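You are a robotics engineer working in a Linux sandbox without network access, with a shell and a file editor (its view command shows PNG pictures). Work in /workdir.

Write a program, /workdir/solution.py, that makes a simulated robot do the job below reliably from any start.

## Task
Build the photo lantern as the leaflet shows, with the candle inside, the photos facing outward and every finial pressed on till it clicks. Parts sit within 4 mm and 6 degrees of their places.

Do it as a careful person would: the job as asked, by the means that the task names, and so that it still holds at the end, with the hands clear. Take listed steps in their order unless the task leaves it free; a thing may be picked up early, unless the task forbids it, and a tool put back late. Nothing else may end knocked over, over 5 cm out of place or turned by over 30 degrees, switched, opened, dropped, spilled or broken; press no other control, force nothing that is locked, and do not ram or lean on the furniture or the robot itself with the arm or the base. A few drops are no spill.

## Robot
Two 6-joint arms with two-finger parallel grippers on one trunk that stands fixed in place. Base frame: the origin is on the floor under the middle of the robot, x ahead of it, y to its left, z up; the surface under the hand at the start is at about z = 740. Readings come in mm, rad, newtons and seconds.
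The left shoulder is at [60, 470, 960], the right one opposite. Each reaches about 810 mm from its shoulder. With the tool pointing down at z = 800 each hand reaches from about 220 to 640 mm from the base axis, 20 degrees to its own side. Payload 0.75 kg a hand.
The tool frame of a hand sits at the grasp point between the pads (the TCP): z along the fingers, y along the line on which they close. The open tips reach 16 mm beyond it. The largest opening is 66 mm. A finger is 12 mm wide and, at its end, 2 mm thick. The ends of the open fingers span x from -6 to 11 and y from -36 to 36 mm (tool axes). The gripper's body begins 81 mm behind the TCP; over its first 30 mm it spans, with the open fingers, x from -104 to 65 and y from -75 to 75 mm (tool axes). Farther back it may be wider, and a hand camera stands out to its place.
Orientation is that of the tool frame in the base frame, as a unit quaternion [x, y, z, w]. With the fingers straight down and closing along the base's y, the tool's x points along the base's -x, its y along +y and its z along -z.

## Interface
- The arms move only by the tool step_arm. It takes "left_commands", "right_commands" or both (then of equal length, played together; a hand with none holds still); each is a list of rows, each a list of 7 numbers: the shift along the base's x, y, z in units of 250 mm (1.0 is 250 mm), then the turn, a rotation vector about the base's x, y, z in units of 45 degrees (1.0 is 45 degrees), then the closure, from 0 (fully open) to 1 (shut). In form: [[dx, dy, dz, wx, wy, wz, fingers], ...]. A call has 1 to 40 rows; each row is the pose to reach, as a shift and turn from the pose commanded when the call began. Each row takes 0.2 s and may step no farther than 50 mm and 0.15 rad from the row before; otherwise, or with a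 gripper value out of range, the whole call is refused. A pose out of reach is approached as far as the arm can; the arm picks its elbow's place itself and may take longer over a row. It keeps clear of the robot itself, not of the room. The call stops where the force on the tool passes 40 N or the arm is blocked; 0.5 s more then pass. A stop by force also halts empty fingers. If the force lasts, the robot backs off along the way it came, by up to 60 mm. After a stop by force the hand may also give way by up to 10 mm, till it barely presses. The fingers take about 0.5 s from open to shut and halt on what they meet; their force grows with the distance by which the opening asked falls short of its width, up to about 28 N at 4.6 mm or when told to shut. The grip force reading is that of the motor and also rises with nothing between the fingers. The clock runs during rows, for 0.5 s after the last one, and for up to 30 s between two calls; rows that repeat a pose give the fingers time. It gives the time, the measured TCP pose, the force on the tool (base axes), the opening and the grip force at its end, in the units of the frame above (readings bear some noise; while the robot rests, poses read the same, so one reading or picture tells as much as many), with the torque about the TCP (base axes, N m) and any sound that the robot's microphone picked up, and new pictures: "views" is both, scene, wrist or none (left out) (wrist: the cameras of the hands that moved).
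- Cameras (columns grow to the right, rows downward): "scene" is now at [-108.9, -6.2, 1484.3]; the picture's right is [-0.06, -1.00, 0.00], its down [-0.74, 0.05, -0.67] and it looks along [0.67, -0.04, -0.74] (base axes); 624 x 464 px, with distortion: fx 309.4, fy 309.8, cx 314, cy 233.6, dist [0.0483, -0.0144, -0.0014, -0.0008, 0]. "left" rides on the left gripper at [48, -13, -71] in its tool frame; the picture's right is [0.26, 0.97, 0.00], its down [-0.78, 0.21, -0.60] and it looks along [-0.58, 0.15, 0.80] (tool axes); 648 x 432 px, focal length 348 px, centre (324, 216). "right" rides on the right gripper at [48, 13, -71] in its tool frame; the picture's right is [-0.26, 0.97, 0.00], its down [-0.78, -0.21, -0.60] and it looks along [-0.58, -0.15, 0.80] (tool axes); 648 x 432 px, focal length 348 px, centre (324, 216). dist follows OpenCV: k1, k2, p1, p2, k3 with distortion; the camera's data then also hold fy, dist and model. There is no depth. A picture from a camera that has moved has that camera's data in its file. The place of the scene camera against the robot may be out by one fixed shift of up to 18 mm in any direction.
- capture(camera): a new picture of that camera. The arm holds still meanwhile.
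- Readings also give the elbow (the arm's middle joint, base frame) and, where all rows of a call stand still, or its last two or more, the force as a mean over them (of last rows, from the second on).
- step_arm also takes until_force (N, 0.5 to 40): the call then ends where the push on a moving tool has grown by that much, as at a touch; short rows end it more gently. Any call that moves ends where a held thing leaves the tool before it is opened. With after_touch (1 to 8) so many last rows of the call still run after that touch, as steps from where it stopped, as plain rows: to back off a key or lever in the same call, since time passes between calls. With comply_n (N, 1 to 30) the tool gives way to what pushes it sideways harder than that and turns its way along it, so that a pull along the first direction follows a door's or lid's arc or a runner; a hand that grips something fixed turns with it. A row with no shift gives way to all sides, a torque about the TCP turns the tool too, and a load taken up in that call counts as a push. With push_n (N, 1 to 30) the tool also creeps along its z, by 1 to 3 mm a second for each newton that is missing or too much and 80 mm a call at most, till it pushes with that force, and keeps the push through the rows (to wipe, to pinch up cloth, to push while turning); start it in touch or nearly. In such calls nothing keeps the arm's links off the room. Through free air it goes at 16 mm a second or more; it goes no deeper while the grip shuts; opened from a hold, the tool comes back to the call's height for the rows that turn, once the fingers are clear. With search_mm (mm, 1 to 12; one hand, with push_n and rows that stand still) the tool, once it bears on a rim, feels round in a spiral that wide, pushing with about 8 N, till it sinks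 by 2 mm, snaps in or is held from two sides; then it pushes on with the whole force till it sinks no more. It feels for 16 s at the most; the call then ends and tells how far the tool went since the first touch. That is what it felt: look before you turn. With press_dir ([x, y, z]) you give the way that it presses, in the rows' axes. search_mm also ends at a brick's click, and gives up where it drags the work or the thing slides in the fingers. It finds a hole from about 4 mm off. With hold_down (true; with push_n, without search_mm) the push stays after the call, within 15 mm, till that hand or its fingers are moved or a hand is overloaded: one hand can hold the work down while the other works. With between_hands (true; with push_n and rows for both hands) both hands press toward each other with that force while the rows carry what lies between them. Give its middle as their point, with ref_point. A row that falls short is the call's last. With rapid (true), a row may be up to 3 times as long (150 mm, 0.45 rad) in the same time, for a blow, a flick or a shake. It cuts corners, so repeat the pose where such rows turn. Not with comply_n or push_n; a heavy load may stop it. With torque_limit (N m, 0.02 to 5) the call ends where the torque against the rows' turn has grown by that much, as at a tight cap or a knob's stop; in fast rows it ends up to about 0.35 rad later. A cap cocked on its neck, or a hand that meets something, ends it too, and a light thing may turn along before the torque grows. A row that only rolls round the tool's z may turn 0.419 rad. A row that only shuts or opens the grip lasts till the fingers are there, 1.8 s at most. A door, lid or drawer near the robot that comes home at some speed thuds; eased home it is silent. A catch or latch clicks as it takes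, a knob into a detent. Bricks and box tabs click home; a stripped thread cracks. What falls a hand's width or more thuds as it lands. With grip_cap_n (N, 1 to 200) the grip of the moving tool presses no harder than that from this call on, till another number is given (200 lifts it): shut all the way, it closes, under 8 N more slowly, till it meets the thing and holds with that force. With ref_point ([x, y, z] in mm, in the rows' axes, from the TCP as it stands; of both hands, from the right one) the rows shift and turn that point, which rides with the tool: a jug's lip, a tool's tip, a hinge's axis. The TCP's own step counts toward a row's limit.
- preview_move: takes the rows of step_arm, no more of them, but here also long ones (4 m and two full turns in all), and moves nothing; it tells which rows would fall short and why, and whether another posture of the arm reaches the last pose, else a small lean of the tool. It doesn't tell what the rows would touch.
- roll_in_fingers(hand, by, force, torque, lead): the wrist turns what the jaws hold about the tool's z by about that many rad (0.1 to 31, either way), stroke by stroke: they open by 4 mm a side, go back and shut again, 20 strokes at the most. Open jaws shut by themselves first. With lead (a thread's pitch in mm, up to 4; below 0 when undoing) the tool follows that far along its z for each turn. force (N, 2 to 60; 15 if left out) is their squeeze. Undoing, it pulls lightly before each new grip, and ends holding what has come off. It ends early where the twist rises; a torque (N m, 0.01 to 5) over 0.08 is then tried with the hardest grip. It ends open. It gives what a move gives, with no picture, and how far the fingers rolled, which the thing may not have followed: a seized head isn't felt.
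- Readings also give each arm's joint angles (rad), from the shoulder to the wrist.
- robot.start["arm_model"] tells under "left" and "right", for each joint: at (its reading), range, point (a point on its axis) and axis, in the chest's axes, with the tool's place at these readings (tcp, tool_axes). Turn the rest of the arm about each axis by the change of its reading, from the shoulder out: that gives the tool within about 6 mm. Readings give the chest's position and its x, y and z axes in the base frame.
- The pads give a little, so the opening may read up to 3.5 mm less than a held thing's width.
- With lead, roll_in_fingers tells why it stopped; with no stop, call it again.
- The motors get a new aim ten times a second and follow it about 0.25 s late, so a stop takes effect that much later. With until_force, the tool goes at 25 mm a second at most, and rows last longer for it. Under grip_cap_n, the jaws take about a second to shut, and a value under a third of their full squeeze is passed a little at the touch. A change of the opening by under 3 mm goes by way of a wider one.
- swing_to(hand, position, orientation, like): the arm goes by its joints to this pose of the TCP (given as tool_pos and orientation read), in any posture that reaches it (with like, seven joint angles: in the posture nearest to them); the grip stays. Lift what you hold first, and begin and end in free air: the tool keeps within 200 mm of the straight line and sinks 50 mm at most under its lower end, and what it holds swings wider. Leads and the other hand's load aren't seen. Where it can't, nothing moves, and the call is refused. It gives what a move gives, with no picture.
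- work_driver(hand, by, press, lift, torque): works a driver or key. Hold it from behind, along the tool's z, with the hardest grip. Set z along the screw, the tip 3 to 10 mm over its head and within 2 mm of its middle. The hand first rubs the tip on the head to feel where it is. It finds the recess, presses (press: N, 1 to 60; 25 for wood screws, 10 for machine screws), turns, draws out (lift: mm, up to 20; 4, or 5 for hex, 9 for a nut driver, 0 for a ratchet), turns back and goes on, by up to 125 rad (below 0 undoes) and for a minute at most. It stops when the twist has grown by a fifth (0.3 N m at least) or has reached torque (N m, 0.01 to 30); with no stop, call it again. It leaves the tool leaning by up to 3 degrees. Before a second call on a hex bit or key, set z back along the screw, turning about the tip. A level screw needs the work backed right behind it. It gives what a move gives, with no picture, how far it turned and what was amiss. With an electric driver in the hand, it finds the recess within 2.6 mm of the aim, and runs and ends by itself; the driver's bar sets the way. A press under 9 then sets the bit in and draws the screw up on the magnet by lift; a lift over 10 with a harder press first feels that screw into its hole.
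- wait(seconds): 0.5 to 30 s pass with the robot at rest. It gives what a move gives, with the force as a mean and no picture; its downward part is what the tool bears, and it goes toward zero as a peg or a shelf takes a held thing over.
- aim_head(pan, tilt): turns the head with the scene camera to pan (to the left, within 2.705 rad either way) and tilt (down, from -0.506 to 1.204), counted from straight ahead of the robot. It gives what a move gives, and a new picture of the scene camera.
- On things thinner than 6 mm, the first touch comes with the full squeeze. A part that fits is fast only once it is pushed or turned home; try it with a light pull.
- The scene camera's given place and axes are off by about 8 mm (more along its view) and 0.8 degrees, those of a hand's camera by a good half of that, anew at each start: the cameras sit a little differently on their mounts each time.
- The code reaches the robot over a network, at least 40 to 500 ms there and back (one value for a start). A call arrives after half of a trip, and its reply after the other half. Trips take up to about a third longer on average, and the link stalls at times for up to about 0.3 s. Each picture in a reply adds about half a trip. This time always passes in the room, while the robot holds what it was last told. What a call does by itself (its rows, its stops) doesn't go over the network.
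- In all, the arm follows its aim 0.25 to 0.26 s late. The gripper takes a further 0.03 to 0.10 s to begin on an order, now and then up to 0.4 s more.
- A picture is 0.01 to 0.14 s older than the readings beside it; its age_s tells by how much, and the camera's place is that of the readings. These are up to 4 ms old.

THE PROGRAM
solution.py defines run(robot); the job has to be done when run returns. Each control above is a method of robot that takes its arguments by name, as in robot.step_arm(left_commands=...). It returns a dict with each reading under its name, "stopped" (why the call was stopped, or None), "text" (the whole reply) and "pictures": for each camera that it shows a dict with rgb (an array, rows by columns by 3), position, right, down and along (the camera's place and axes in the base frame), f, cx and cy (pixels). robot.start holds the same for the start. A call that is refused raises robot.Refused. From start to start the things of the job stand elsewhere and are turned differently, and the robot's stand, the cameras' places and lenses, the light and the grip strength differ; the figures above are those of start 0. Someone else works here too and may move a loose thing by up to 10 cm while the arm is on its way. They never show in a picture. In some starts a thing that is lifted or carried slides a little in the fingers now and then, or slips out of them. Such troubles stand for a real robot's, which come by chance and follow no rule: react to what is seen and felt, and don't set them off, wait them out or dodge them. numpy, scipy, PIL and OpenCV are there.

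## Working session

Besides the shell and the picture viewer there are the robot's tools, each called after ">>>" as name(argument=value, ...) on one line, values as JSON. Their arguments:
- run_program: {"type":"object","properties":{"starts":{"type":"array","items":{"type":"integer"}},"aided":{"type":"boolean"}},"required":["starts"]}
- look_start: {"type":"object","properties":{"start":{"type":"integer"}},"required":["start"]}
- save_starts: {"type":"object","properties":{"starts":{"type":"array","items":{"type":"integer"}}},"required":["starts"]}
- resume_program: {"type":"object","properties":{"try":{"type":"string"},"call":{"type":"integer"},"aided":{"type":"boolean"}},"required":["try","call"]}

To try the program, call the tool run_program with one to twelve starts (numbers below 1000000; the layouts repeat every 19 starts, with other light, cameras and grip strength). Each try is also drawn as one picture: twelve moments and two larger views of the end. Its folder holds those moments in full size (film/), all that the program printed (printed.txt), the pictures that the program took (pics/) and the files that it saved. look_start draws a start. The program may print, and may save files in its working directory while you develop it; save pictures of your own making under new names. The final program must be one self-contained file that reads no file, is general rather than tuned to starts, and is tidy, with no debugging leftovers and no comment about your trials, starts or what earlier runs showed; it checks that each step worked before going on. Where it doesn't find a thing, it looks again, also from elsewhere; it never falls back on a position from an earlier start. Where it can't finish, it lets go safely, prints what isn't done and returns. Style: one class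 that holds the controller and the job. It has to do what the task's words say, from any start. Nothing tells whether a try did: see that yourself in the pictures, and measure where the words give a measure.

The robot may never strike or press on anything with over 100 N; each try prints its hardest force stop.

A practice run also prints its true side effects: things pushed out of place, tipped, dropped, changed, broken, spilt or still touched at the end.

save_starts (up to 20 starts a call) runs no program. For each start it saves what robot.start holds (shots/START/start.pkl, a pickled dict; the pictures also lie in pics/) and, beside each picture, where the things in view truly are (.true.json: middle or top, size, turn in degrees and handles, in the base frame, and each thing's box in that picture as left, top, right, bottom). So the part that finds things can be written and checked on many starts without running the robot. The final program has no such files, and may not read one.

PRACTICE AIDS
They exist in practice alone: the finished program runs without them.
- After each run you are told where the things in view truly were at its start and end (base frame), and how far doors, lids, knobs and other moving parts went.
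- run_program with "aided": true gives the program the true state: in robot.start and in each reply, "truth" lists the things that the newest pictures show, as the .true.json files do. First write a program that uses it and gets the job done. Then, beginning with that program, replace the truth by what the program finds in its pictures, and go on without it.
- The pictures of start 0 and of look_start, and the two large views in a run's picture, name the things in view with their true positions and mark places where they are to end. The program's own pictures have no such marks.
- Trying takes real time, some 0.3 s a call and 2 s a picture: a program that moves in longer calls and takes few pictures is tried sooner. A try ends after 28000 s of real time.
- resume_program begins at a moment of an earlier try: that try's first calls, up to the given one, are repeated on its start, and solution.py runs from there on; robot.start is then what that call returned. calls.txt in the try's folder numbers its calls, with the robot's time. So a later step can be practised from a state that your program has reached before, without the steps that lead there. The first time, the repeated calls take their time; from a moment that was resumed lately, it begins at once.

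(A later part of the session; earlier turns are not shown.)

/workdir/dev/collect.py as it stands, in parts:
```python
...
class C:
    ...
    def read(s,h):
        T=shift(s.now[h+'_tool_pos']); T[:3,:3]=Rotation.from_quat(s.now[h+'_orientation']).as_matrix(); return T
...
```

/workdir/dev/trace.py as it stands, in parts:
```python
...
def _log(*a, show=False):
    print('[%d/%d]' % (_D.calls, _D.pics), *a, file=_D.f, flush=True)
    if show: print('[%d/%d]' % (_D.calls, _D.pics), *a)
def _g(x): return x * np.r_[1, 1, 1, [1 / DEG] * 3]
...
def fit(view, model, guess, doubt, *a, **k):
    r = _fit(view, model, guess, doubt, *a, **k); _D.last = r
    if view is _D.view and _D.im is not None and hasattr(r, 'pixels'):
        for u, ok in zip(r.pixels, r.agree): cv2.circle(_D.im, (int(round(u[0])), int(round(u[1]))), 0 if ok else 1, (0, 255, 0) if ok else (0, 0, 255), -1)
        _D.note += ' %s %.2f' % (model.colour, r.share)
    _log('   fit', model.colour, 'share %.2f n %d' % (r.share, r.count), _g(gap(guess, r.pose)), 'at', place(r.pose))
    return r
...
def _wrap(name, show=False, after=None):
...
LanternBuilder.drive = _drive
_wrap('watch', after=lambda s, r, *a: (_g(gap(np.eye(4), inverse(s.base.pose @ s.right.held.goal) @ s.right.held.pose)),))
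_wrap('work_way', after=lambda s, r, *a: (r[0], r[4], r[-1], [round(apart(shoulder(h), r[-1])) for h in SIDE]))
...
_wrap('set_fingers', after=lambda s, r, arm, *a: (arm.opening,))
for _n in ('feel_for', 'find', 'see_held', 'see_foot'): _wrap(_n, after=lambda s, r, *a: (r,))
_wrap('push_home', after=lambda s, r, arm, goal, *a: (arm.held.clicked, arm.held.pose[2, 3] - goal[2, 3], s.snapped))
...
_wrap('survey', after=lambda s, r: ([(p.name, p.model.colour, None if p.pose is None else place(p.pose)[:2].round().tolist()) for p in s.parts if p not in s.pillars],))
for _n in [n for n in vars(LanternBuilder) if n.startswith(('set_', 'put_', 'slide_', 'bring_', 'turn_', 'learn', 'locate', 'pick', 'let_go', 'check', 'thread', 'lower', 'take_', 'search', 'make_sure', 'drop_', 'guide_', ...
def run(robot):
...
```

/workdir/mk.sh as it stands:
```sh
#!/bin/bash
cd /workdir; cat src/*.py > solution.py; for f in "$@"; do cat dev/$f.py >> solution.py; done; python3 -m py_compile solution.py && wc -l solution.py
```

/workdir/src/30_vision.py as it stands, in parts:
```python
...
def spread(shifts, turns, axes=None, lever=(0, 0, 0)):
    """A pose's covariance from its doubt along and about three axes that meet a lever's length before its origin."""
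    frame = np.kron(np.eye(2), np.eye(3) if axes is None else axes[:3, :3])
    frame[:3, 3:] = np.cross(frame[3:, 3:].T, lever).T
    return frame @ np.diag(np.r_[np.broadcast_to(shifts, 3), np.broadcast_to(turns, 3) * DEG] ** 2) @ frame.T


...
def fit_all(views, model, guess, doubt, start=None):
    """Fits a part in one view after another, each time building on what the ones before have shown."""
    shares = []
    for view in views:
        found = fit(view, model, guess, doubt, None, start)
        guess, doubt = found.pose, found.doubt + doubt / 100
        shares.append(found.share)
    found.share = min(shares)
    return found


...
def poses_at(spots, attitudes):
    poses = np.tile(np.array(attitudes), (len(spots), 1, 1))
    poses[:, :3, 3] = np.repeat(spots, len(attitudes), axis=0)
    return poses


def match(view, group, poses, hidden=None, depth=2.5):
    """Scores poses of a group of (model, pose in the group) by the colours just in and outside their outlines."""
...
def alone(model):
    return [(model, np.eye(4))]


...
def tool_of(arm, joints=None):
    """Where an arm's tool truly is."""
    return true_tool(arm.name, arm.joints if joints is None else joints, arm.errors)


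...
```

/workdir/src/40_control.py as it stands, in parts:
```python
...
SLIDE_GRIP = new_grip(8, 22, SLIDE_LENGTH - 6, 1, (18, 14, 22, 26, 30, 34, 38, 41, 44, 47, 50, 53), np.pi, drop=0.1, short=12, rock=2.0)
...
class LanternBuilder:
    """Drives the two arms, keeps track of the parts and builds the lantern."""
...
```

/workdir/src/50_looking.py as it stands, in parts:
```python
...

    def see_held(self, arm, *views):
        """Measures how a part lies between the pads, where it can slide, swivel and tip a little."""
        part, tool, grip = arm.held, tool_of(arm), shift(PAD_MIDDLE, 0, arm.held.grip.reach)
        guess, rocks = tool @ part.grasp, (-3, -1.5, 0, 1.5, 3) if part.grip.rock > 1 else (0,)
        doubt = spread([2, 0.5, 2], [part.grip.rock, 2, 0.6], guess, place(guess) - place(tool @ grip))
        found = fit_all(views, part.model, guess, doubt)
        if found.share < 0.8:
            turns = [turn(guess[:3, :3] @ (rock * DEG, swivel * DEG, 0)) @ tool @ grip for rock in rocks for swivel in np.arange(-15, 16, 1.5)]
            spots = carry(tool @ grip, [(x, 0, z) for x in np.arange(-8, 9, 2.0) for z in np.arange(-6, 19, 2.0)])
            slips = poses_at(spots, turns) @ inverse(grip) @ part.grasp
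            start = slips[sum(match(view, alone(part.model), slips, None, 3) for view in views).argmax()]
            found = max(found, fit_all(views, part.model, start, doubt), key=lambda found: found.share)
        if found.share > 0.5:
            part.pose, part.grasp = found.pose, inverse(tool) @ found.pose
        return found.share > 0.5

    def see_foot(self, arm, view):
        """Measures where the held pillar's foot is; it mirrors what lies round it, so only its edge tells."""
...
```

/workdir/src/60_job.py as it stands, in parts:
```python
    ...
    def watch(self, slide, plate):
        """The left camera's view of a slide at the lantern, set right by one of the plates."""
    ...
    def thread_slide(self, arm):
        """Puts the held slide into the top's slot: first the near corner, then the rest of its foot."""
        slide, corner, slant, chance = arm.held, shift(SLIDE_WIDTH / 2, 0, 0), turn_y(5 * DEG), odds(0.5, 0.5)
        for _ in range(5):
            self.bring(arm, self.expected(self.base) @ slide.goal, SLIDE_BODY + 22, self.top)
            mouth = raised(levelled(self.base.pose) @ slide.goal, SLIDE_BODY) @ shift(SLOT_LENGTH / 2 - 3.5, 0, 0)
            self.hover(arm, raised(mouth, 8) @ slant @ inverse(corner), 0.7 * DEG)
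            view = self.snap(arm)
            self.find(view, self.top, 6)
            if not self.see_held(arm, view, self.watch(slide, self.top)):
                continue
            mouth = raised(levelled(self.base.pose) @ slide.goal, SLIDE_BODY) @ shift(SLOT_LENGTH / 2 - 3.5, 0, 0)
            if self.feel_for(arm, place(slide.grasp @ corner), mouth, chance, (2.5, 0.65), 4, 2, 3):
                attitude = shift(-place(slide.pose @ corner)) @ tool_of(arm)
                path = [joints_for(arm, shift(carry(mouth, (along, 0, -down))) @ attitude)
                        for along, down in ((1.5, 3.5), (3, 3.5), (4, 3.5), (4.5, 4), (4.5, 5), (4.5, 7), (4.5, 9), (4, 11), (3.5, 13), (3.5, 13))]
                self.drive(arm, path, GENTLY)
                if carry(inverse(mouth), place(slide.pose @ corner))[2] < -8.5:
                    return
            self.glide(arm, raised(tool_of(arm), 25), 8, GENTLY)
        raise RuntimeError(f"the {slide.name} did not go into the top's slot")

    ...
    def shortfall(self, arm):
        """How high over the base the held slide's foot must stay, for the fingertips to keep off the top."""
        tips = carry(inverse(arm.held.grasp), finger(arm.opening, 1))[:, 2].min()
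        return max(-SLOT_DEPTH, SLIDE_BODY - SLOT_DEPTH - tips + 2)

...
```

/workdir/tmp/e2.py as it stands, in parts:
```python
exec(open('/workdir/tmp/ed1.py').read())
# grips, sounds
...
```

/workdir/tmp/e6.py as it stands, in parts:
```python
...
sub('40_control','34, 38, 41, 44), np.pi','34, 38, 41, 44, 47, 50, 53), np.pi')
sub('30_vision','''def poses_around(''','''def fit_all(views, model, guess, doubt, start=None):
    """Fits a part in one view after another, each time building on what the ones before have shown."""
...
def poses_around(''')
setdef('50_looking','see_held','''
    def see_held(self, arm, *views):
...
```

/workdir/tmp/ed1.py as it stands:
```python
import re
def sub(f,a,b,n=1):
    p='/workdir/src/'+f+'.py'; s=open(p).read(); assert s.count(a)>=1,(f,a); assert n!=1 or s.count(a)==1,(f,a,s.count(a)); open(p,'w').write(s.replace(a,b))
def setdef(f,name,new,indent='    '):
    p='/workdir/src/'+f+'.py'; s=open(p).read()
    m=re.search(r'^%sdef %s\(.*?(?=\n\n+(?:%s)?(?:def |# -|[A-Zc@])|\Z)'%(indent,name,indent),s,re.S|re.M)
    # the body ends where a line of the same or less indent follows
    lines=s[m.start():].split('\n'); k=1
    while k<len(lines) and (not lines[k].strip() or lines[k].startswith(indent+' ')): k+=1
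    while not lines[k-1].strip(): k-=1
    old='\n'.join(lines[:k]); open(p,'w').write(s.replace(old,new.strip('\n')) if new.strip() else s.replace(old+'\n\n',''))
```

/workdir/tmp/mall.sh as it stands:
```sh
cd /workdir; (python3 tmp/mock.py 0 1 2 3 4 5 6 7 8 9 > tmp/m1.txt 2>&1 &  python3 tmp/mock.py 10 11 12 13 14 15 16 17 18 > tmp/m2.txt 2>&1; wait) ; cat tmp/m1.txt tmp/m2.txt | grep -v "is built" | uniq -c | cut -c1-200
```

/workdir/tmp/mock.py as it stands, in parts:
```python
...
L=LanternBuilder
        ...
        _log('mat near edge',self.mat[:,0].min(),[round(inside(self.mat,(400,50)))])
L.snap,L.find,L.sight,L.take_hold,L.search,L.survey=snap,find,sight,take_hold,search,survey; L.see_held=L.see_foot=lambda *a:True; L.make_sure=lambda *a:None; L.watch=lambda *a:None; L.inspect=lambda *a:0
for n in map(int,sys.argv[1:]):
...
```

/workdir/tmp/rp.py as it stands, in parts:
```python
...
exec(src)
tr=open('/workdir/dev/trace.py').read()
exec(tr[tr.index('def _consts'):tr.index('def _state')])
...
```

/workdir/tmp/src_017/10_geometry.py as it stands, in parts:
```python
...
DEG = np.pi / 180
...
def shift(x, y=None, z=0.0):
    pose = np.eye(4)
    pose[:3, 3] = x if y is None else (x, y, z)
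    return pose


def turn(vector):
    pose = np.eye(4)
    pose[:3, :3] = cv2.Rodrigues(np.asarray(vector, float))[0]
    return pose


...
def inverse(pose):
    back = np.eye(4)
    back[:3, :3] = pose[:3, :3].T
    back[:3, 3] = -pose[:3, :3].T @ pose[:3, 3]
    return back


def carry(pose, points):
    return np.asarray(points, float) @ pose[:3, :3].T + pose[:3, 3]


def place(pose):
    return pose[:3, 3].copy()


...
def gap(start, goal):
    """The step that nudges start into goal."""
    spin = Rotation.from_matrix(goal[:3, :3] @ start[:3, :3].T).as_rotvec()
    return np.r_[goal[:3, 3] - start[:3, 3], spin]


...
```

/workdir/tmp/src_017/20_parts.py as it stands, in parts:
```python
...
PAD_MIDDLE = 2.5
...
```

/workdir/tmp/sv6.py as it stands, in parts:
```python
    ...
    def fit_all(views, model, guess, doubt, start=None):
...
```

```bash
cd /workdir && cat > tmp/e7.py <<'E'
exec(open('/workdir/tmp/ed1.py').read())
setdef('50_looking','see_held','''
    def see_held(self, arm, *views):
        """Measures how a part lies between the pads, where it can slide and swivel; only two views tell how it tips."""
        part, tool, grip = arm.held, tool_of(arm), shift(PAD_MIDDLE, 0, arm.held.grip.reach)
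        guess, (rock, rocks) = tool @ part.grasp, (part.grip.rock, (-3, -1.5, 0, 1.5, 3)) if len(views) > 1 else (0.6, (0,))
        doubt = spread([2, 0.5, 2], [rock, 2, 0.6], guess, place(guess) - place(tool @ grip))
        found = fit_all(views, part.model, guess, doubt)
        if found.share < 0.8:
            turns = [turn(guess[:3, :3] @ (rock * DEG, swivel * DEG, 0)) @ tool @ grip for rock in rocks for swivel in np.arange(-15, 16, 1.5)]
            spots = carry(tool @ grip, [(x, 0, z) for x in np.arange(-8, 9, 2.0) for z in np.arange(-6, 19, 2.0)])
            slips = poses_at(spots, turns) @ inverse(grip) @ part.grasp
            start = slips[sum(match(view, alone(part.model), slips, None, 3) for view in views).argmax()]
            found = max(found, fit_all(views, part.model, start, doubt), key=lambda found: found.share)
        if found.share > 0.5:
            part.pose, part.grasp = found.pose, inverse(tool) @ found.pose
        return found.share > 0.5
''')
sub('30_vision','found.doubt + doubt / 100','found.doubt + doubt / 40')
sub('60_job','self.see_held(arm, view, self.watch(slide, self.top))','self.see_held(arm, self.watch(slide, self.top), view)')
s=open('/workdir/dev/trace.py').read()
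a=s.index("_wrap('watch'"); b=s.index('\n',a)
s=s[:a]+'''_wrap('note_seat', after=lambda s, r, part, pose, home: (_g(gap(np.eye(4), inverse(s.base.pose @ part.goal) @ pose)),))
_wrap('lower_slide', after=lambda s, r, arm: (_g(gap(np.eye(4), inverse(s.base.pose @ arm.held.goal) @ arm.held.pose)), 'short %.1f' % s.shortfall(arm)))
_sh = LanternBuilder.see_held
def _see(self, arm, *views):
    p = arm.held; g = p.grasp.copy(); r = _sh(self, arm, *views)
    _log('see_held', arm.name, p.name, len(views), r, 'change', _g(gap(np.eye(4), inverse(g) @ p.grasp)), 'reach', p.grip.reach); return r
LanternBuilder.see_held = _see'''+s[b:]
s=s.replace("('feel_for', 'find', 'see_held', 'see_foot')","('feel_for', 'find', 'see_foot')").replace("'thread', 'lower', ","'thread', ")
open('/workdir/dev/trace.py','w').write(s)
open('/workdir/dev/reach.py','w').write('''
_ss = LanternBuilder.set_slide
def _set_slide(self):
    if not self.right.held:
        SLIDE_GRIP.reach = (1, 4, 6.5)[(sum(map(self.is_home, self.slides)) + int(abs(self.robot.start["left_tool_pos"][0]))) % 3]
    return _ss(self)
_set_slide.__name__ = 'set_slide'
LanternBuilder.set_slide = _set_slide
''')
s=open('/workdir/tmp/mock.py').read()
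s=s.replace("L.inspect=lambda *a:0","L.inspect=lambda *a:0; L.check_slide=lambda *a:0; _f0=fit\ndef fit(view,*a,**k): return SimpleNamespace(share=0) if view is None else _f0(view,*a,**k)")
open('/workdir/tmp/mock.py','w').write(s)
E
python3 tmp/e7.py && ./mk.sh trace reach && time bash tmp/mall.sh
```

```text
2043 solution.py
      1 0 ok calls 517 sim 1311 s cpu 19 [363.4  12.9 740. ] [549, 570]
      1 1 ok calls 519 sim 1282 s cpu 18 [355.5  20.8 740. ] [538, 573]
      1 SEARCH finial 6
      1 2 ok calls 526 sim 1309 s cpu 17 [339.6  28.6 740. ] [523, 572]
      1 SEARCH finial 6
      1 3 ok calls 505 sim 1236 s cpu 17 [363.8  12.3 740. ] [549, 570]
      1 SEARCH finial 6
      1 4 ok calls 497 sim 1228 s cpu 18 [339.4  21.  740. ] [529, 565]
      1 5 ok calls 519 sim 1249 s cpu 19 [410.7  85.6 740. ] [520, 657]
      1 SEARCH finial 5
      1 SEARCH finial 6
      1 6 ok calls 511 sim 1258 s cpu 17 [363.3  13.1 740. ] [548, 570]
      1 SEARCH finial 6
      1 7 ok calls 525 sim 1306 s cpu 18 [356.   4. 740.] [552, 559]
      1 8 ok calls 514 sim 1268 s cpu 18 [363.3  13.1 740. ] [548, 570]
      1 9 ok calls 519 sim 1293 s cpu 18 [371.2  13.1 740. ] [553, 575]
      1 10 ok calls 515 sim 1269 s cpu 20 [363.4   4.9 740. ] [555, 564]
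      1 SEARCH finial 5
      1 SEARCH finial 6
      1 11 ok calls 531 sim 1317 s cpu 16 [363.3  13.1 740. ] [548, 570]
      1 12 ok calls 510 sim 1259 s cpu 17 [355.3  13.2 740. ] [544, 566]
      1 LIMIT [-0.4  1.   0.4 -0.1  1.6  0.5] ['set_pillar', 'sink_in', 'bring', 'travel', '_drive', 'drive', 'command', 'f', 'step_arm']
      1 SEARCH finial 6
      1 13 ok calls 507 sim 1245 s cpu 17 [364.  44. 740.] [523, 597]
      1 SEARCH finial 4
      1 SEARCH finial 5
      1 SEARCH finial 6
      1 14 ok calls 512 sim 1207 s cpu 15 [339.1 117.1 740. ] [450, 650]
      1 15 ok calls 508 sim 1249 s cpu 17 [364.  12. 740.] [550, 570]
      1 SEARCH finial 6
      1 16 ok calls 542 sim 1323 s cpu 20 [363.1  77.1 740. ] [496, 625]
      1 SEARCH finial 6
      1 17 ok calls 528 sim 1303 s cpu 18 [339.2  29.2 740. ] [522, 572]
      1 SEARCH finial 6
      1 18 ok calls 491 sim 1186 s cpu 17 [339.4  60.8 740. ] [495, 600]
real	2m59.196s
user	5m22.247s
sys	0m10.494s
```

>>> run_program(starts=[65,66,67,68,69,70,71,72,73,74,75,81], aided=true)

```text
start 65: the program ran to its end; ended at 2077 s after 868 calls; force stops 0; side effects: none; picture: runs/018_start65/film.png
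truly, at the start (base frame, mm): lantern base middle [375.0, 106.0, 752.0], turned 180.0 degrees; lantern pillar middle [586.0, 490.0, 813.0], turned -84.0 degrees; lantern pillar middle [591.0, 446.0, 813.0], turned -84.0 degrees; lantern pillar middle [595.0, 403.0, 813.0], turned -84.0 degrees; lantern pillar middle [599.0, 359.0, 813.0], turned -84.0 degrees; lantern pillar middle [603.0, 315.0, 813.0], turned -84.0 degrees; lantern pillar middle [608.0, 271.0, 813.0], turned -84.0 degrees; battery candle middle [542.0, 113.0, 774.0], turned 119.0 degrees; lantern top middle [392.0, 335.0, 753.0], turned -90.0 degrees; blue photo slide middle [510.0, -207.0, 809.0], turned -91.0 degrees; orange photo slide middle [516.0, -117.0, 809.0], turned -91.0 degrees; green photo slide middle [583.0, -298.0, 809.0], turned -91.0 degrees; blue photo slide middle [591.0, -118.0, 809.0], turned -91.0 degrees; orange photo slide middle [508.0, -296.0, 809.0], turned -91.0 degrees; green photo slide middle [589.0, -208.0, 809.0], turned -91.0 degrees; gold finial middle [338.0, -154.0, 752.0], turned 5.0 degrees
truly, at the end (base frame, mm): lantern base middle [362.0, 18.0, 752.0], turned -172.0 degrees; lantern pillar middle [332.0, -58.0, 813.0], turned -122.0 degrees; lantern pillar middle [281.0, 6.0, 813.0], turned -114.0 degrees; lantern pillar middle [312.0, 82.0, 813.0], turned -106.0 degrees; lantern top middle [362.0, 18.0, 877.0], turned -111.0 degrees; blue photo slide middle [296.0, 45.0, 821.0], turned -111.0 degrees; orange photo slide middle [307.0, -26.0, 821.0], turned -52.0 degrees; green photo slide middle [351.0, 89.0, 821.0], turned -171.0 degrees; blue photo slide middle [429.0, -8.0, 821.0], turned 69.0 degrees; orange photo slide middle [418.0,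 62.0, 821.0], turned 129.0 degrees; green photo slide middle [373.0, -51.0, 821.0], turned 9.0 degrees; gold finial middle [332.0, -58.0, 883.0], turned -47.0 degrees; gold finial middle [393.0, 94.0, 882.0], turned 103.0 degrees; gold finial middle [312.0, 82.0, 883.0], turned 44.0 degrees; gold finial middle [413.0, -45.0, 883.0], turned 118.0 degrees; gold finial middle [444.0, 30.0, 882.0], turned 101.0 degrees
The lantern is built.
[868/167] end real 1960 s, clock 2077.1

start 66: the program ran to its end; ended at 1767 s after 838 calls; force stops 0; side effects: none; picture: runs/018_start66/film.png
truly, at the start (base frame, mm): lantern base middle [548.0, -6.0, 752.0], turned -28.0 degrees; lantern pillar middle [590.0, 378.0, 813.0], turned -83.0 degrees; lantern pillar middle [595.0, 335.0, 813.0], turned -83.0 degrees; lantern pillar middle [601.0, 291.0, 813.0], turned -83.0 degrees; lantern pillar middle [606.0, 247.0, 813.0], turned -83.0 degrees; lantern pillar middle [612.0, 204.0, 813.0], turned -83.0 degrees; lantern pillar middle [618.0, 160.0, 813.0], turned -83.0 degrees; battery candle middle [331.0, -42.0, 774.0], turned -155.0 degrees; lantern top middle [400.0, 401.0, 753.0], turned -170.0 degrees; blue photo slide middle [437.0, -295.0, 809.0], turned -90.0 degrees; orange photo slide middle [442.0, -205.0, 809.0], turned -90.0 degrees; green photo slide middle [512.0, -385.0, 809.0], turned -90.0 degrees; blue photo slide middle [517.0, -205.0, 809.0], turned -90.0 degrees; orange photo slide middle [437.0, -385.0, 809.0], turned -90.0 degrees; green photo slide middle [517.0, -295.0, 809.0], turned -90.0 degrees; gold finial middle [373.0, 88.0, 752.0], turned 145.0 degrees
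truly, at the end (base frame, mm): lantern base middle [381.0, 21.0, 752.0], turned -17.0 degrees; lantern pillar middle [400.0, -59.0, 813.0], turned -88.0 degrees; lantern pillar middle [321.0, -35.0, 813.0], turned -101.0 degrees; lantern pillar middle [441.0, 77.0, 813.0], turned -57.0 degrees; lantern pillar middle [302.0, 44.0, 812.0], turned -96.0 degrees; lantern pillar middle [362.0, 101.0, 812.0], turned -110.0 degrees; lantern top middle [381.0, 21.0, 877.0], turned 163.0 degrees; blue photo slide middle [311.0, 5.0, 821.0], turned -77.0 degrees; orange photo slide middle [360.0, -47.0, 821.0], turned -17.0 degrees; green photo slide middle [331.0, 73.0, 821.0], turned -137.0 degrees; blue photo slide middle [450.0, 37.0, 821.0], turned 103.0 degrees; orange photo slide middle [402.0, 90.0, 821.0], turned 163.0 degrees; green photo slide middle [430.0, -31.0, 821.0], turned 43.0 degrees; gold finial middle [362.0, 101.0, 882.0], turned -127.0 degrees; gold finial middle [302.0, 44.0, 882.0], turned -66.0 degrees; gold finial middle [440.0, 77.0, 883.0], turned 17.0 degrees
The lantern is built.
[838/164] end real 1720 s, clock 1766.8

start 67: the program ran to its end; ended at 1996 s after 895 calls; force stops 0; side effects: none; picture: runs/018_start67/film.png
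truly, at the start (base frame, mm): lantern base middle [377.0, -22.0, 752.0], turned -168.0 degrees; lantern pillar middle [592.0, 315.0, 813.0], turned -100.0 degrees; lantern pillar middle [585.0, 272.0, 813.0], turned -100.0 degrees; lantern pillar middle [578.0, 228.0, 813.0], turned -100.0 degrees; lantern pillar middle [571.0, 185.0, 813.0], turned -100.0 degrees; lantern pillar middle [563.0, 141.0, 813.0], turned -100.0 degrees; lantern pillar middle [556.0, 98.0, 813.0], turned -100.0 degrees; battery candle middle [401.0, -218.0, 774.0], turned -114.0 degrees; lantern top middle [388.0, 232.0, 753.0], turned -113.0 degrees; blue photo slide middle [456.0, -408.0, 809.0], turned -89.0 degrees; orange photo slide middle [459.0, -318.0, 809.0], turned -89.0 degrees; green photo slide middle [532.0, -497.0, 809.0], turned -89.0 degrees; blue photo slide middle [534.0, -317.0, 809.0], turned -89.0 degrees; orange photo slide middle [457.0, -498.0, 809.0], turned -89.0 degrees; green photo slide middle [535.0, -407.0, 809.0], turned -89.0 degrees; gold finial middle [354.0, -376.0, 752.0], turned 144.0 degrees
truly, at the end (base frame, mm): lantern base middle [358.0, 0.0, 752.0], turned -167.0 degrees; lantern pillar middle [334.0, -78.0, 813.0], turned -119.0 degrees; lantern pillar middle [438.0, 18.0, 812.0], turned -88.0 degrees; lantern pillar middle [278.0, -18.0, 813.0], turned -111.0 degrees; lantern pillar middle [303.0, 61.0, 813.0], turned -124.0 degrees; lantern top middle [358.0, 0.0, 877.0], turned -107.0 degrees; blue photo slide middle [290.0, 22.0, 821.0], turned -107.0 degrees; orange photo slide middle [306.0, -48.0, 821.0], turned -47.0 degrees; green photo slide middle [342.0, 70.0, 821.0], turned -167.0 degrees; blue photo slide middle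 [427.0, -21.0, 821.0], turned 73.0 degrees; orange photo slide middle [410.0, 49.0, 821.0], turned 133.0 degrees; green photo slide middle [375.0, -69.0, 821.0], turned 13.0 degrees; gold finial middle [303.0, 61.0, 883.0], turned -18.0 degrees; gold finial middle [335.0, -78.0, 883.0], turned -17.0 degrees; gold finial middle [278.0, -18.0, 883.0], turned 176.0 degrees; gold finial middle [414.0, -60.0, 883.0], turned -83.0 degrees
The lantern is built.
[895/174] end real 1910 s, clock 1996.4

start 68: the program ran to its end; ended at 1947 s after 914 calls; force stops 0; side effects: none; picture: runs/018_start68/film.png
truly, at the start (base frame, mm): lantern base middle [433.0, -59.0, 752.0], turned -95.0 degrees; lantern pillar middle [582.0, 355.0, 813.0], turned -88.0 degrees; lantern pillar middle [583.0, 311.0, 813.0], turned -88.0 degrees; lantern pillar middle [585.0, 267.0, 813.0], turned -88.0 degrees; lantern pillar middle [587.0, 223.0, 813.0], turned -88.0 degrees; lantern pillar middle [588.0, 179.0, 813.0], turned -88.0 degrees; lantern pillar middle [590.0, 135.0, 813.0], turned -88.0 degrees; battery candle middle [295.0, -107.0, 774.0], turned -77.0 degrees; lantern top middle [413.0, 342.0, 753.0], turned -88.0 degrees; blue photo slide middle [436.0, -356.0, 809.0], turned -87.0 degrees; orange photo slide middle [435.0, -266.0, 809.0], turned -87.0 degrees; green photo slide middle [516.0, -442.0, 809.0], turned -87.0 degrees; blue photo slide middle [510.0, -262.0, 809.0], turned -87.0 degrees; orange photo slide middle [441.0, -446.0, 809.0], turned -87.0 degrees; green photo slide middle [515.0, -352.0, 809.0], turned -87.0 degrees; gold finial middle [321.0, -524.0, 752.0], turned -29.0 degrees
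truly, at the end (base frame, mm): lantern base middle [373.0, 16.0, 752.0], turned -90.0 degrees; lantern pillar middle [373.0, -65.0, 813.0], turned -102.0 degrees; lantern pillar middle [301.0, -25.0, 813.0], turned -96.0 degrees; lantern pillar middle [374.0, 98.0, 812.0], turned -80.0 degrees; lantern pillar middle [303.0, 58.0, 813.0], turned -86.0 degrees; lantern top middle [373.0, 16.0, 877.0], turned -90.0 degrees; blue photo slide middle [303.0, 16.0, 821.0], turned -90.0 degrees; orange photo slide middle [338.0, -46.0, 821.0], turned -31.0 degrees; green photo slide middle [338.0, 78.0, 821.0], turned -150.0 degrees; blue photo slide middle [445.0, 16.0, 821.0], turned 90.0 degrees; orange photo slide middle [410.0, 77.0, 821.0], turned 150.0 degrees; green photo slide middle [408.0, -46.0, 821.0], turned 29.0 degrees; gold finial middle [301.0, -25.0, 883.0], turned -122.0 degrees; gold finial middle [374.0, 98.0, 882.0], turned 46.0 degrees; gold finial middle [445.0, 57.0, 882.0], turned 45.0 degrees; gold finial middle [373.0, -65.0, 883.0], turned 5.0 degrees
The lantern is built.
[914/184] end real 1848 s, clock 1947.0

start 69: the program ran to its end; ended at 1677 s after 765 calls; force stops 0; side effects: none; picture: runs/018_start69/film.png
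truly, at the start (base frame, mm): lantern base middle [482.0, 13.0, 752.0], turned -90.0 degrees; lantern pillar middle [586.0, 371.0, 813.0], turned -84.0 degrees; lantern pillar middle [591.0, 328.0, 813.0], turned -84.0 degrees; lantern pillar middle [595.0, 284.0, 813.0], turned -84.0 degrees; lantern pillar middle [600.0, 240.0, 813.0], turned -84.0 degrees; lantern pillar middle [605.0, 197.0, 813.0], turned -84.0 degrees; lantern pillar middle [610.0, 153.0, 813.0], turned -84.0 degrees; battery candle middle [641.0, -30.0, 774.0], turned -25.0 degrees; lantern top middle [369.0, 397.0, 753.0], turned -145.0 degrees; blue photo slide middle [400.0, -279.0, 809.0], turned -92.0 degrees; orange photo slide middle [407.0, -189.0, 809.0], turned -92.0 degrees; green photo slide middle [472.0, -371.0, 809.0], turned -92.0 degrees; blue photo slide middle [482.0, -192.0, 809.0], turned -92.0 degrees; orange photo slide middle [397.0, -369.0, 809.0], turned -92.0 degrees; green photo slide middle [479.0, -282.0, 809.0], turned -92.0 degrees; gold finial middle [432.0, 151.0, 752.0], turned 159.0 degrees
truly, at the end (base frame, mm): lantern base middle [367.0, 2.0, 752.0], turned -87.0 degrees; lantern pillar middle [371.0, -80.0, 812.0], turned -99.0 degrees; lantern pillar middle [436.0, 45.0, 812.0], turned -92.0 degrees; lantern pillar middle [298.0, -42.0, 812.0], turned -91.0 degrees; lantern pillar middle [363.0, 84.0, 812.0], turned -98.0 degrees; lantern pillar middle [294.0, 39.0, 812.0], turned -105.0 degrees; lantern top middle [367.0, 1.0, 877.0], turned -147.0 degrees; blue photo slide middle [297.0, -2.0, 821.0], turned -88.0 degrees; orange photo slide middle [335.0, -62.0, 821.0], turned -28.0 degrees; green photo slide middle [329.0, 62.0, 821.0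], turned -148.0 degrees; blue photo slide middle [439.0, 4.0, 821.0], turned 92.0 degrees; orange photo slide middle [400.0, 65.0, 821.0], turned 152.0 degrees; green photo slide middle [406.0, -59.0, 821.0], turned 32.0 degrees; gold finial middle [437.0, 149.0, 752.0], turned -146.0 degrees; gold finial middle [295.0, -396.0, 752.0], turned 6.0 degrees; gold finial middle [324.0, -292.0, 752.0], turned 82.0 degrees
Trouble: the top is not where it was
Trouble: the top is not where it was
Trouble: the top is not where it was
Trouble: the top is not where it was
Trouble: the top is not where it was
Trouble: the top is not where it was
Not done: 6 of the finials
[765/159] end real 1640 s, clock 1677.3

start 70: the program ran to its end; ended at 610 s after 236 calls; force stops 0; side effects: none; picture: runs/018_start70/film.png
truly, at the start (base frame, mm): lantern base middle [446.0, 71.0, 752.0], turned -2.0 degrees; lantern pillar middle [643.0, 397.0, 813.0], turned -98.0 degrees; lantern pillar middle [637.0, 354.0, 813.0], turned -98.0 degrees; lantern pillar middle [631.0, 310.0, 813.0], turned -98.0 degrees; lantern pillar middle [625.0, 266.0, 813.0], turned -98.0 degrees; lantern pillar middle [619.0, 223.0, 813.0], turned -98.0 degrees; lantern pillar middle [613.0, 179.0, 813.0], turned -98.0 degrees; battery candle middle [615.0, -1.0, 774.0], turned 54.0 degrees; lantern top middle [366.0, 470.0, 753.0], turned -19.0 degrees; blue photo slide middle [438.0, -195.0, 809.0], turned -90.0 degrees; orange photo slide middle [442.0, -105.0, 809.0], turned -90.0 degrees; green photo slide middle [513.0, -285.0, 809.0], turned -90.0 degrees; blue photo slide middle [517.0, -105.0, 809.0], turned -90.0 degrees; orange photo slide middle [438.0,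 -285.0, 809.0], turned -90.0 degrees; green photo slide middle [517.0, -195.0, 809.0], turned -90.0 degrees; gold finial middle [403.0, -396.0, 752.0], turned 1.0 degrees
truly, at the end (base frame, mm): lantern base middle [409.0, 139.0, 764.0], turned 68.0 degrees; lantern pillar middle [491.0, 140.0, 823.0], turned -35.0 degrees; lantern pillar middle [440.0, 204.0, 835.0], turned -39.0 degrees; lantern pillar middle [461.0, 65.0, 812.0], turned -59.0 degrees; lantern pillar middle [701.0, 217.0, 746.0], turned 167.0 degrees; lantern pillar middle [617.0, 222.0, 813.0], turned -97.0 degrees; lantern pillar middle [612.0, 179.0, 813.0], turned -97.0 degrees; battery candle middle [615.0, -1.0, 774.0], turned 54.0 degrees; lantern top middle [366.0, 470.0, 753.0], turned -19.0 degrees; blue photo slide middle [438.0, -195.0, 809.0], turned -90.0 degrees; orange photo slide middle [442.0, -105.0, 809.0], turned -90.0 degrees; green photo slide middle [513.0, -285.0, 809.0], turned -90.0 degrees; blue photo slide middle [517.0, -105.0, 809.0], turned -90.0 degrees; orange photo slide middle [438.0, -285.0, 809.0], turned -90.0 degrees; green photo slide middle [517.0, -195.0, 809.0], turned -90.0 degrees; gold finial middle [403.0, -396.0, 752.0], turned 1.0 degrees
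Trouble: the pillar 4 is not in its hole
Trouble: the base is not where it was
Trouble: the base is not where it was
Trouble: the base is not where it was
Trouble: the base is not where it was
Trouble: the base is not where it was
Not done: 3 of the pillars, the candle, the top, 6 of the slides, 6 of the finials
[236/67] end real 479 s, clock 610.0

start 71: the program ran to its end; ended at 2157 s after 886 calls; force stops 0; side effects: none; picture: runs/018_start71/film.png
truly, at the start (base frame, mm): lantern base middle [497.0, 148.0, 752.0], turned 153.0 degrees; lantern pillar middle [589.0, 527.0, 813.0], turned -92.0 degrees; lantern pillar middle [588.0, 483.0, 813.0], turned -92.0 degrees; lantern pillar middle [586.0, 439.0, 813.0], turned -92.0 degrees; lantern pillar middle [585.0, 395.0, 813.0], turned -92.0 degrees; lantern pillar middle [583.0, 351.0, 813.0], turned -92.0 degrees; lantern pillar middle [582.0, 307.0, 813.0], turned -92.0 degrees; battery candle middle [299.0, 100.0, 774.0], turned 150.0 degrees; lantern top middle [360.0, 431.0, 753.0], turned -14.0 degrees; blue photo slide middle [387.0, -145.0, 809.0], turned -90.0 degrees; orange photo slide middle [392.0, -55.0, 809.0], turned -90.0 degrees; green photo slide middle [462.0, -235.0, 809.0], turned -90.0 degrees; blue photo slide middle [467.0, -55.0, 809.0], turned -90.0 degrees; orange photo slide middle [387.0, -235.0, 809.0], turned -90.0 degrees; green photo slide middle [467.0, -145.0, 809.0], turned -90.0 degrees; gold finial middle [504.0, -308.0, 752.0], turned -9.0 degrees
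truly, at the end (base frame, mm): lantern base middle [346.0, 124.0, 752.0], turned 149.0 degrees; lantern pillar middle [274.0, 84.0, 813.0], turned -161.0 degrees; lantern pillar middle [345.0, 41.0, 812.0], turned 169.0 degrees; lantern pillar middle [275.0, 166.0, 813.0], turned -110.0 degrees; lantern top middle [346.0, 124.0, 877.0], turned -31.0 degrees; blue photo slide middle [274.0, 124.0, 821.0], turned -91.0 degrees; orange photo slide middle [310.0, 63.0, 821.0], turned -31.0 degrees; green photo slide middle [311.0, 185.0, 821.0], turned -151.0 degrees; blue photo slide middle [417.0, 123.0, 821.0], turned 89.0 degrees; orange photo slide middle [383.0, 185.0, 821.0], turned 149.0 degrees; green photo slide middle [381.0, 61.0, 821.0], turned 30.0 degrees; gold finial middle [345.0, 41.0, 882.0], turned -12.0 degrees; gold finial middle [417.0, 164.0, 883.0], turned -62.0 degrees; gold finial middle [274.0, 84.0, 883.0], turned 49.0 degrees; gold finial middle [347.0, 206.0, 883.0], turned 8.0 degrees; gold finial middle [418.0, 82.0, 882.0], turned 64.0 degrees
Trouble: the pillar 3 is not where it was
The lantern is built.
[886/173] end real 1981 s, clock 2156.8

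start 72: the program ran to its end; ended at 1805 s after 849 calls; force stops 0; side effects: none; picture: runs/018_start72/film.png
truly, at the start (base frame, mm): lantern base middle [417.0, 92.0, 752.0], turned -173.0 degrees; lantern pillar middle [632.0, 476.0, 813.0], turned -112.0 degrees; lantern pillar middle [616.0, 435.0, 813.0], turned -112.0 degrees; lantern pillar middle [599.0, 394.0, 813.0], turned -112.0 degrees; lantern pillar middle [583.0, 353.0, 813.0], turned -112.0 degrees; lantern pillar middle [567.0, 312.0, 813.0], turned -112.0 degrees; lantern pillar middle [551.0, 271.0, 813.0], turned -112.0 degrees; battery candle middle [334.0, 252.0, 774.0], turned 54.0 degrees; lantern top middle [380.0, 414.0, 753.0], turned -82.0 degrees; blue photo slide middle [440.0, -247.0, 809.0], turned -87.0 degrees; orange photo slide middle [440.0, -157.0, 809.0], turned -87.0 degrees; green photo slide middle [520.0, -333.0, 809.0], turned -87.0 degrees; blue photo slide middle [515.0, -153.0, 809.0], turned -87.0 degrees; orange photo slide middle [445.0, -337.0, 809.0], turned -87.0 degrees; green photo slide middle [519.0, -243.0, 809.0], turned -87.0 degrees; gold finial middle [590.0, 45.0, 752.0], turned 99.0 degrees
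truly, at the end (base frame, mm): lantern base middle [366.0, 15.0, 752.0], turned -167.0 degrees; lantern pillar middle [310.0, 74.0, 813.0], turned -147.0 degrees; lantern pillar middle [286.0, -4.0, 812.0], turned 160.0 degrees; lantern pillar middle [343.0, -64.0, 812.0], turned 153.0 degrees; lantern pillar middle [422.0, -45.0, 813.0], turned -171.0 degrees; lantern top middle [366.0, 15.0, 877.0], turned -107.0 degrees; blue photo slide middle [297.0, 36.0, 821.0], turned -107.0 degrees; orange photo slide middle [314.0, -34.0, 821.0], turned -47.0 degrees; green photo slide middle [349.0, 84.0, 821.0], turned -167.0 degrees; blue photo slide middle [434.0, -6.0, 821.0], turned 74.0 degrees; orange photo slide middle [418.0, 63.0, 821.0], turned 133.0 degrees; green photo slide middle [382.0, -55.0, 821.0], turned 13.0 degrees; gold finial middle [447.0, 33.0, 883.0], turned 80.0 degrees; gold finial middle [422.0, -45.0, 883.0], turned -156.0 degrees; gold finial middle [310.0, 74.0, 883.0], turned -119.0 degrees; gold finial middle [342.0, -64.0, 882.0], turned 52.0 degrees
The lantern is built.
[849/168] end real 1770 s, clock 1805.2

start 73: the program ran to its end; ended at 1831 s after 810 calls; force stops 0; side effects: none; picture: runs/018_start73/film.png
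truly, at the start (base frame, mm): lantern base middle [425.0, 100.0, 752.0], turned -91.0 degrees; lantern pillar middle [594.0, 443.0, 813.0], turned -96.0 degrees; lantern pillar middle [589.0, 399.0, 813.0], turned -96.0 degrees; lantern pillar middle [585.0, 356.0, 813.0], turned -96.0 degrees; lantern pillar middle [580.0, 312.0, 813.0], turned -96.0 degrees; lantern pillar middle [576.0, 268.0, 813.0], turned -96.0 degrees; lantern pillar middle [571.0, 224.0, 813.0], turned -96.0 degrees; battery candle middle [624.0, 79.0, 774.0], turned -88.0 degrees; lantern top middle [394.0, 430.0, 753.0], turned 158.0 degrees; blue photo slide middle [360.0, -198.0, 809.0], turned -89.0 degrees; orange photo slide middle [362.0, -108.0, 809.0], turned -89.0 degrees; green photo slide middle [436.0, -286.0, 809.0], turned -89.0 degrees; blue photo slide middle [437.0, -106.0, 809.0], turned -89.0 degrees; orange photo slide middle [361.0, -288.0, 809.0], turned -89.0 degrees; green photo slide middle [439.0, -196.0, 809.0], turned -89.0 degrees; gold finial middle [636.0, -93.0, 752.0], turned -103.0 degrees
truly, at the end (base frame, mm): lantern base middle [373.0, 65.0, 752.0], turned -88.0 degrees; lantern pillar middle [375.0, -16.0, 813.0], turned -145.0 degrees; lantern pillar middle [443.0, 108.0, 812.0], turned -69.0 degrees; lantern pillar middle [303.0, 22.0, 813.0], turned -92.0 degrees; lantern pillar middle [301.0, 104.0, 812.0], turned -106.0 degrees; lantern top middle [373.0, 65.0, 877.0], turned 151.0 degrees; blue photo slide middle [301.0, 63.0, 821.0], turned -89.0 degrees; orange photo slide middle [338.0, 3.0, 821.0], turned -28.0 degrees; green photo slide middle [336.0, 126.0, 821.0], turned -148.0 degrees; blue photo slide middle [444.0, 67.0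, 821.0], turned 91.0 degrees; orange photo slide middle [407.0, 129.0, 821.0], turned 152.0 degrees; green photo slide middle [410.0, 6.0, 821.0], turned 31.0 degrees; gold finial middle [370.0, 147.0, 882.0], turned -77.0 degrees; gold finial middle [446.0, 27.0, 883.0], turned 81.0 degrees; gold finial middle [444.0, 108.0, 882.0], turned -117.0 degrees; gold finial middle [301.0, 104.0, 882.0], turned -136.0 degrees
The lantern is built.
[810/158] end real 1703 s, clock 1831.1

start 74: the program ran to its end; ended at 1857 s after 826 calls; force stops 0; side effects: none; picture: runs/018_start74/film.png
truly, at the start (base frame, mm): lantern base middle [469.0, 68.0, 752.0], turned 175.0 degrees; lantern pillar middle [514.0, 526.0, 813.0], turned -92.0 degrees; lantern pillar middle [512.0, 482.0, 813.0], turned -92.0 degrees; lantern pillar middle [511.0, 438.0, 813.0], turned -92.0 degrees; lantern pillar middle [510.0, 394.0, 813.0], turned -92.0 degrees; lantern pillar middle [509.0, 350.0, 813.0], turned -92.0 degrees; lantern pillar middle [507.0, 306.0, 813.0], turned -92.0 degrees; battery candle middle [315.0, 49.0, 774.0], turned 158.0 degrees; lantern top middle [348.0, 346.0, 753.0], turned 76.0 degrees; blue photo slide middle [376.0, -236.0, 809.0], turned -85.0 degrees; orange photo slide middle [373.0, -146.0, 809.0], turned -85.0 degrees; green photo slide middle [459.0, -319.0, 809.0], turned -85.0 degrees; blue photo slide middle [448.0, -139.0, 809.0], turned -85.0 degrees; orange photo slide middle [384.0, -325.0, 809.0], turned -85.0 degrees; green photo slide middle [455.0, -229.0, 809.0], turned -85.0 degrees; gold finial middle [311.0, -219.0, 752.0], turned 135.0 degrees
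truly, at the end (base frame, mm): lantern base middle [343.0, 31.0, 752.0], turned 177.0 degrees; lantern pillar middle [298.0, -38.0, 813.0], turned -88.0 degrees; lantern pillar middle [262.0, 35.0, 813.0], turned -104.0 degrees; lantern pillar middle [306.0, 104.0, 812.0], turned -120.0 degrees; lantern top middle [343.0, 31.0, 877.0], turned 57.0 degrees; blue photo slide middle [280.0, -1.0, 821.0], turned -63.0 degrees; orange photo slide middle [340.0, -40.0, 821.0], turned -2.0 degrees; green photo slide middle [283.0, 70.0, 821.0], turned -123.0 degrees; blue photo slide middle [406.0, 65.0, 821.0], turned 117.0 degrees; orange photo slide middle [347.0, 103.0, 821.0], turned 178.0 degrees; green photo slide middle [403.0, -7.0, 821.0], turned 58.0 degrees; gold finial middle [381.0, -41.0, 883.0], turned -27.0 degrees; gold finial middle [306.0, 104.0, 883.0], turned -153.0 degrees; gold finial middle [387.0, 100.0, 883.0], turned 144.0 degrees; gold finial middle [425.0, 27.0, 883.0], turned 14.0 degrees; gold finial middle [298.0, -38.0, 883.0], turned 107.0 degrees
The lantern is built.
[826/167] end real 1746 s, clock 1857.2

start 75: the program ran to its end; ended at 1988 s after 821 calls; force stops 0; side effects: none; picture: runs/018_start75/film.png
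truly, at the start (base frame, mm): lantern base middle [472.0, 83.0, 752.0], turned -165.0 degrees; lantern pillar middle [567.0, 455.0, 813.0], turned -86.0 degrees; lantern pillar middle [570.0, 411.0, 813.0], turned -86.0 degrees; lantern pillar middle [573.0, 367.0, 813.0], turned -86.0 degrees; lantern pillar middle [576.0, 323.0, 813.0], turned -86.0 degrees; lantern pillar middle [579.0, 279.0, 813.0], turned -86.0 degrees; lantern pillar middle [582.0, 235.0, 813.0], turned -86.0 degrees; battery candle middle [356.0, 276.0, 774.0], turned -109.0 degrees; lantern top middle [363.0, 459.0, 753.0], turned -42.0 degrees; blue photo slide middle [374.0, -195.0, 809.0], turned -106.0 degrees; orange photo slide middle [403.0, -109.0, 809.0], turned -106.0 degrees; green photo slide middle [422.0, -302.0, 809.0], turned -106.0 degrees; blue photo slide middle [475.0, -130.0, 809.0], turned -106.0 degrees; orange photo slide middle [350.0, -281.0, 809.0], turned -106.0 degrees; green photo slide middle [450.0, -216.0, 809.0], turned -106.0 degrees; gold finial middle [445.0, 245.0, 752.0], turned 43.0 degrees
truly, at the end (base frame, mm): lantern base middle [346.0, 54.0, 752.0], turned -159.0 degrees; lantern pillar middle [333.0, -28.0, 813.0], turned -111.0 degrees; lantern pillar middle [270.0, 24.0, 813.0], turned -103.0 degrees; lantern pillar middle [281.0, 105.0, 813.0], turned -117.0 degrees; lantern top middle [346.0, 54.0, 877.0], turned -99.0 degrees; blue photo slide middle [276.0, 64.0, 821.0], turned -99.0 degrees; orange photo slide middle [302.0, -2.0, 821.0], turned -38.0 degrees; green photo slide middle [321.0, 120.0, 821.0], turned -158.0 degrees; blue photo slide middle [417.0, 43.0, 821.0], turned 82.0 degrees; orange photo slide middle [390.0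, 110.0, 821.0], turned 142.0 degrees; green photo slide middle [373.0, -13.0, 821.0], turned 22.0 degrees; gold finial middle [422.0, 84.0, 883.0], turned 18.0 degrees; gold finial middle [333.0, -28.0, 883.0], turned 54.0 degrees; gold finial middle [281.0, 105.0, 883.0], turned 35.0 degrees; gold finial middle [410.0, 3.0, 883.0], turned 173.0 degrees; gold finial middle [270.0, 23.0, 883.0], turned 127.0 degrees
The lantern is built.
[821/162] end real 1897 s, clock 1987.7

start 81: the program ran to its end; ended at 431 s after 176 calls; force stops 0; side effects: none; picture: runs/018_start81/film.png
truly, at the start (base frame, mm): lantern base middle [513.0, 171.0, 752.0], turned 177.0 degrees; lantern pillar middle [590.0, 537.0, 813.0], turned -89.0 degrees; lantern pillar middle [590.0, 493.0, 813.0], turned -89.0 degrees; lantern pillar middle [591.0, 449.0, 813.0], turned -89.0 degrees; lantern pillar middle [592.0, 405.0, 813.0], turned -89.0 degrees; lantern pillar middle [592.0, 361.0, 813.0], turned -89.0 degrees; lantern pillar middle [593.0, 317.0, 813.0], turned -89.0 degrees; battery candle middle [685.0, 292.0, 774.0], turned -97.0 degrees; lantern top middle [442.0, 546.0, 753.0], turned 100.0 degrees; blue photo slide middle [506.0, -137.0, 809.0], turned -97.0 degrees; orange photo slide middle [522.0, -48.0, 809.0], turned -97.0 degrees; green photo slide middle [569.0, -236.0, 809.0], turned -97.0 degrees; blue photo slide middle [596.0, -58.0, 809.0], turned -97.0 degrees; orange photo slide middle [495.0, -226.0, 809.0], turned -97.0 degrees; green photo slide middle [585.0, -147.0, 809.0], turned -97.0 degrees; gold finial middle [654.0, -218.0, 752.0], turned 29.0 degrees
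truly, at the end (base frame, mm): lantern base middle [409.0, 82.0, 752.0], turned 177.0 degrees; lantern pillar middle [589.0, 537.0, 813.0], turned -89.0 degrees; lantern pillar middle [433.0, 24.0, 823.0], turned 142.0 degrees; lantern pillar middle [588.0, 444.0, 813.0], turned -131.0 degrees; lantern pillar middle [591.0, 405.0, 813.0], turned -89.0 degrees; lantern pillar middle [592.0, 361.0, 813.0], turned -89.0 degrees; lantern pillar middle [593.0, 317.0, 813.0], turned -89.0 degrees; battery candle middle [685.0, 292.0, 774.0], turned -97.0 degrees; lantern top middle [442.0, 546.0, 753.0], turned 100.0 degrees; blue photo slide middle [506.0, -137.0, 809.0], turned -97.0 degrees; orange photo slide middle [522.0, -48.0, 809.0], turned -97.0 degrees; green photo slide middle [569.0, -236.0, 809.0], turned -97.0 degrees; blue photo slide middle [596.0, -58.0, 809.0], turned -97.0 degrees; orange photo slide middle [495.0, -226.0, 809.0], turned -97.0 degrees; green photo slide middle [585.0, -147.0, 809.0], turned -97.0 degrees; gold finial middle [654.0, -218.0, 752.0], turned 29.0 degrees
Trouble: the fingers missed the pillar 3
Trouble: the pillar 3 is not where it was
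Trouble: the fingers missed the pillar 2
Trouble: the pillar 2 slipped out of the fingers
Trouble: the pillar 2 is not seen in its place
Trouble: the pillar 3 is not where it was
Not done: 6 of the pillars, the candle, the top, 6 of the slides, 6 of the finials
[176/47] end real 305 s, clock 431.4
```

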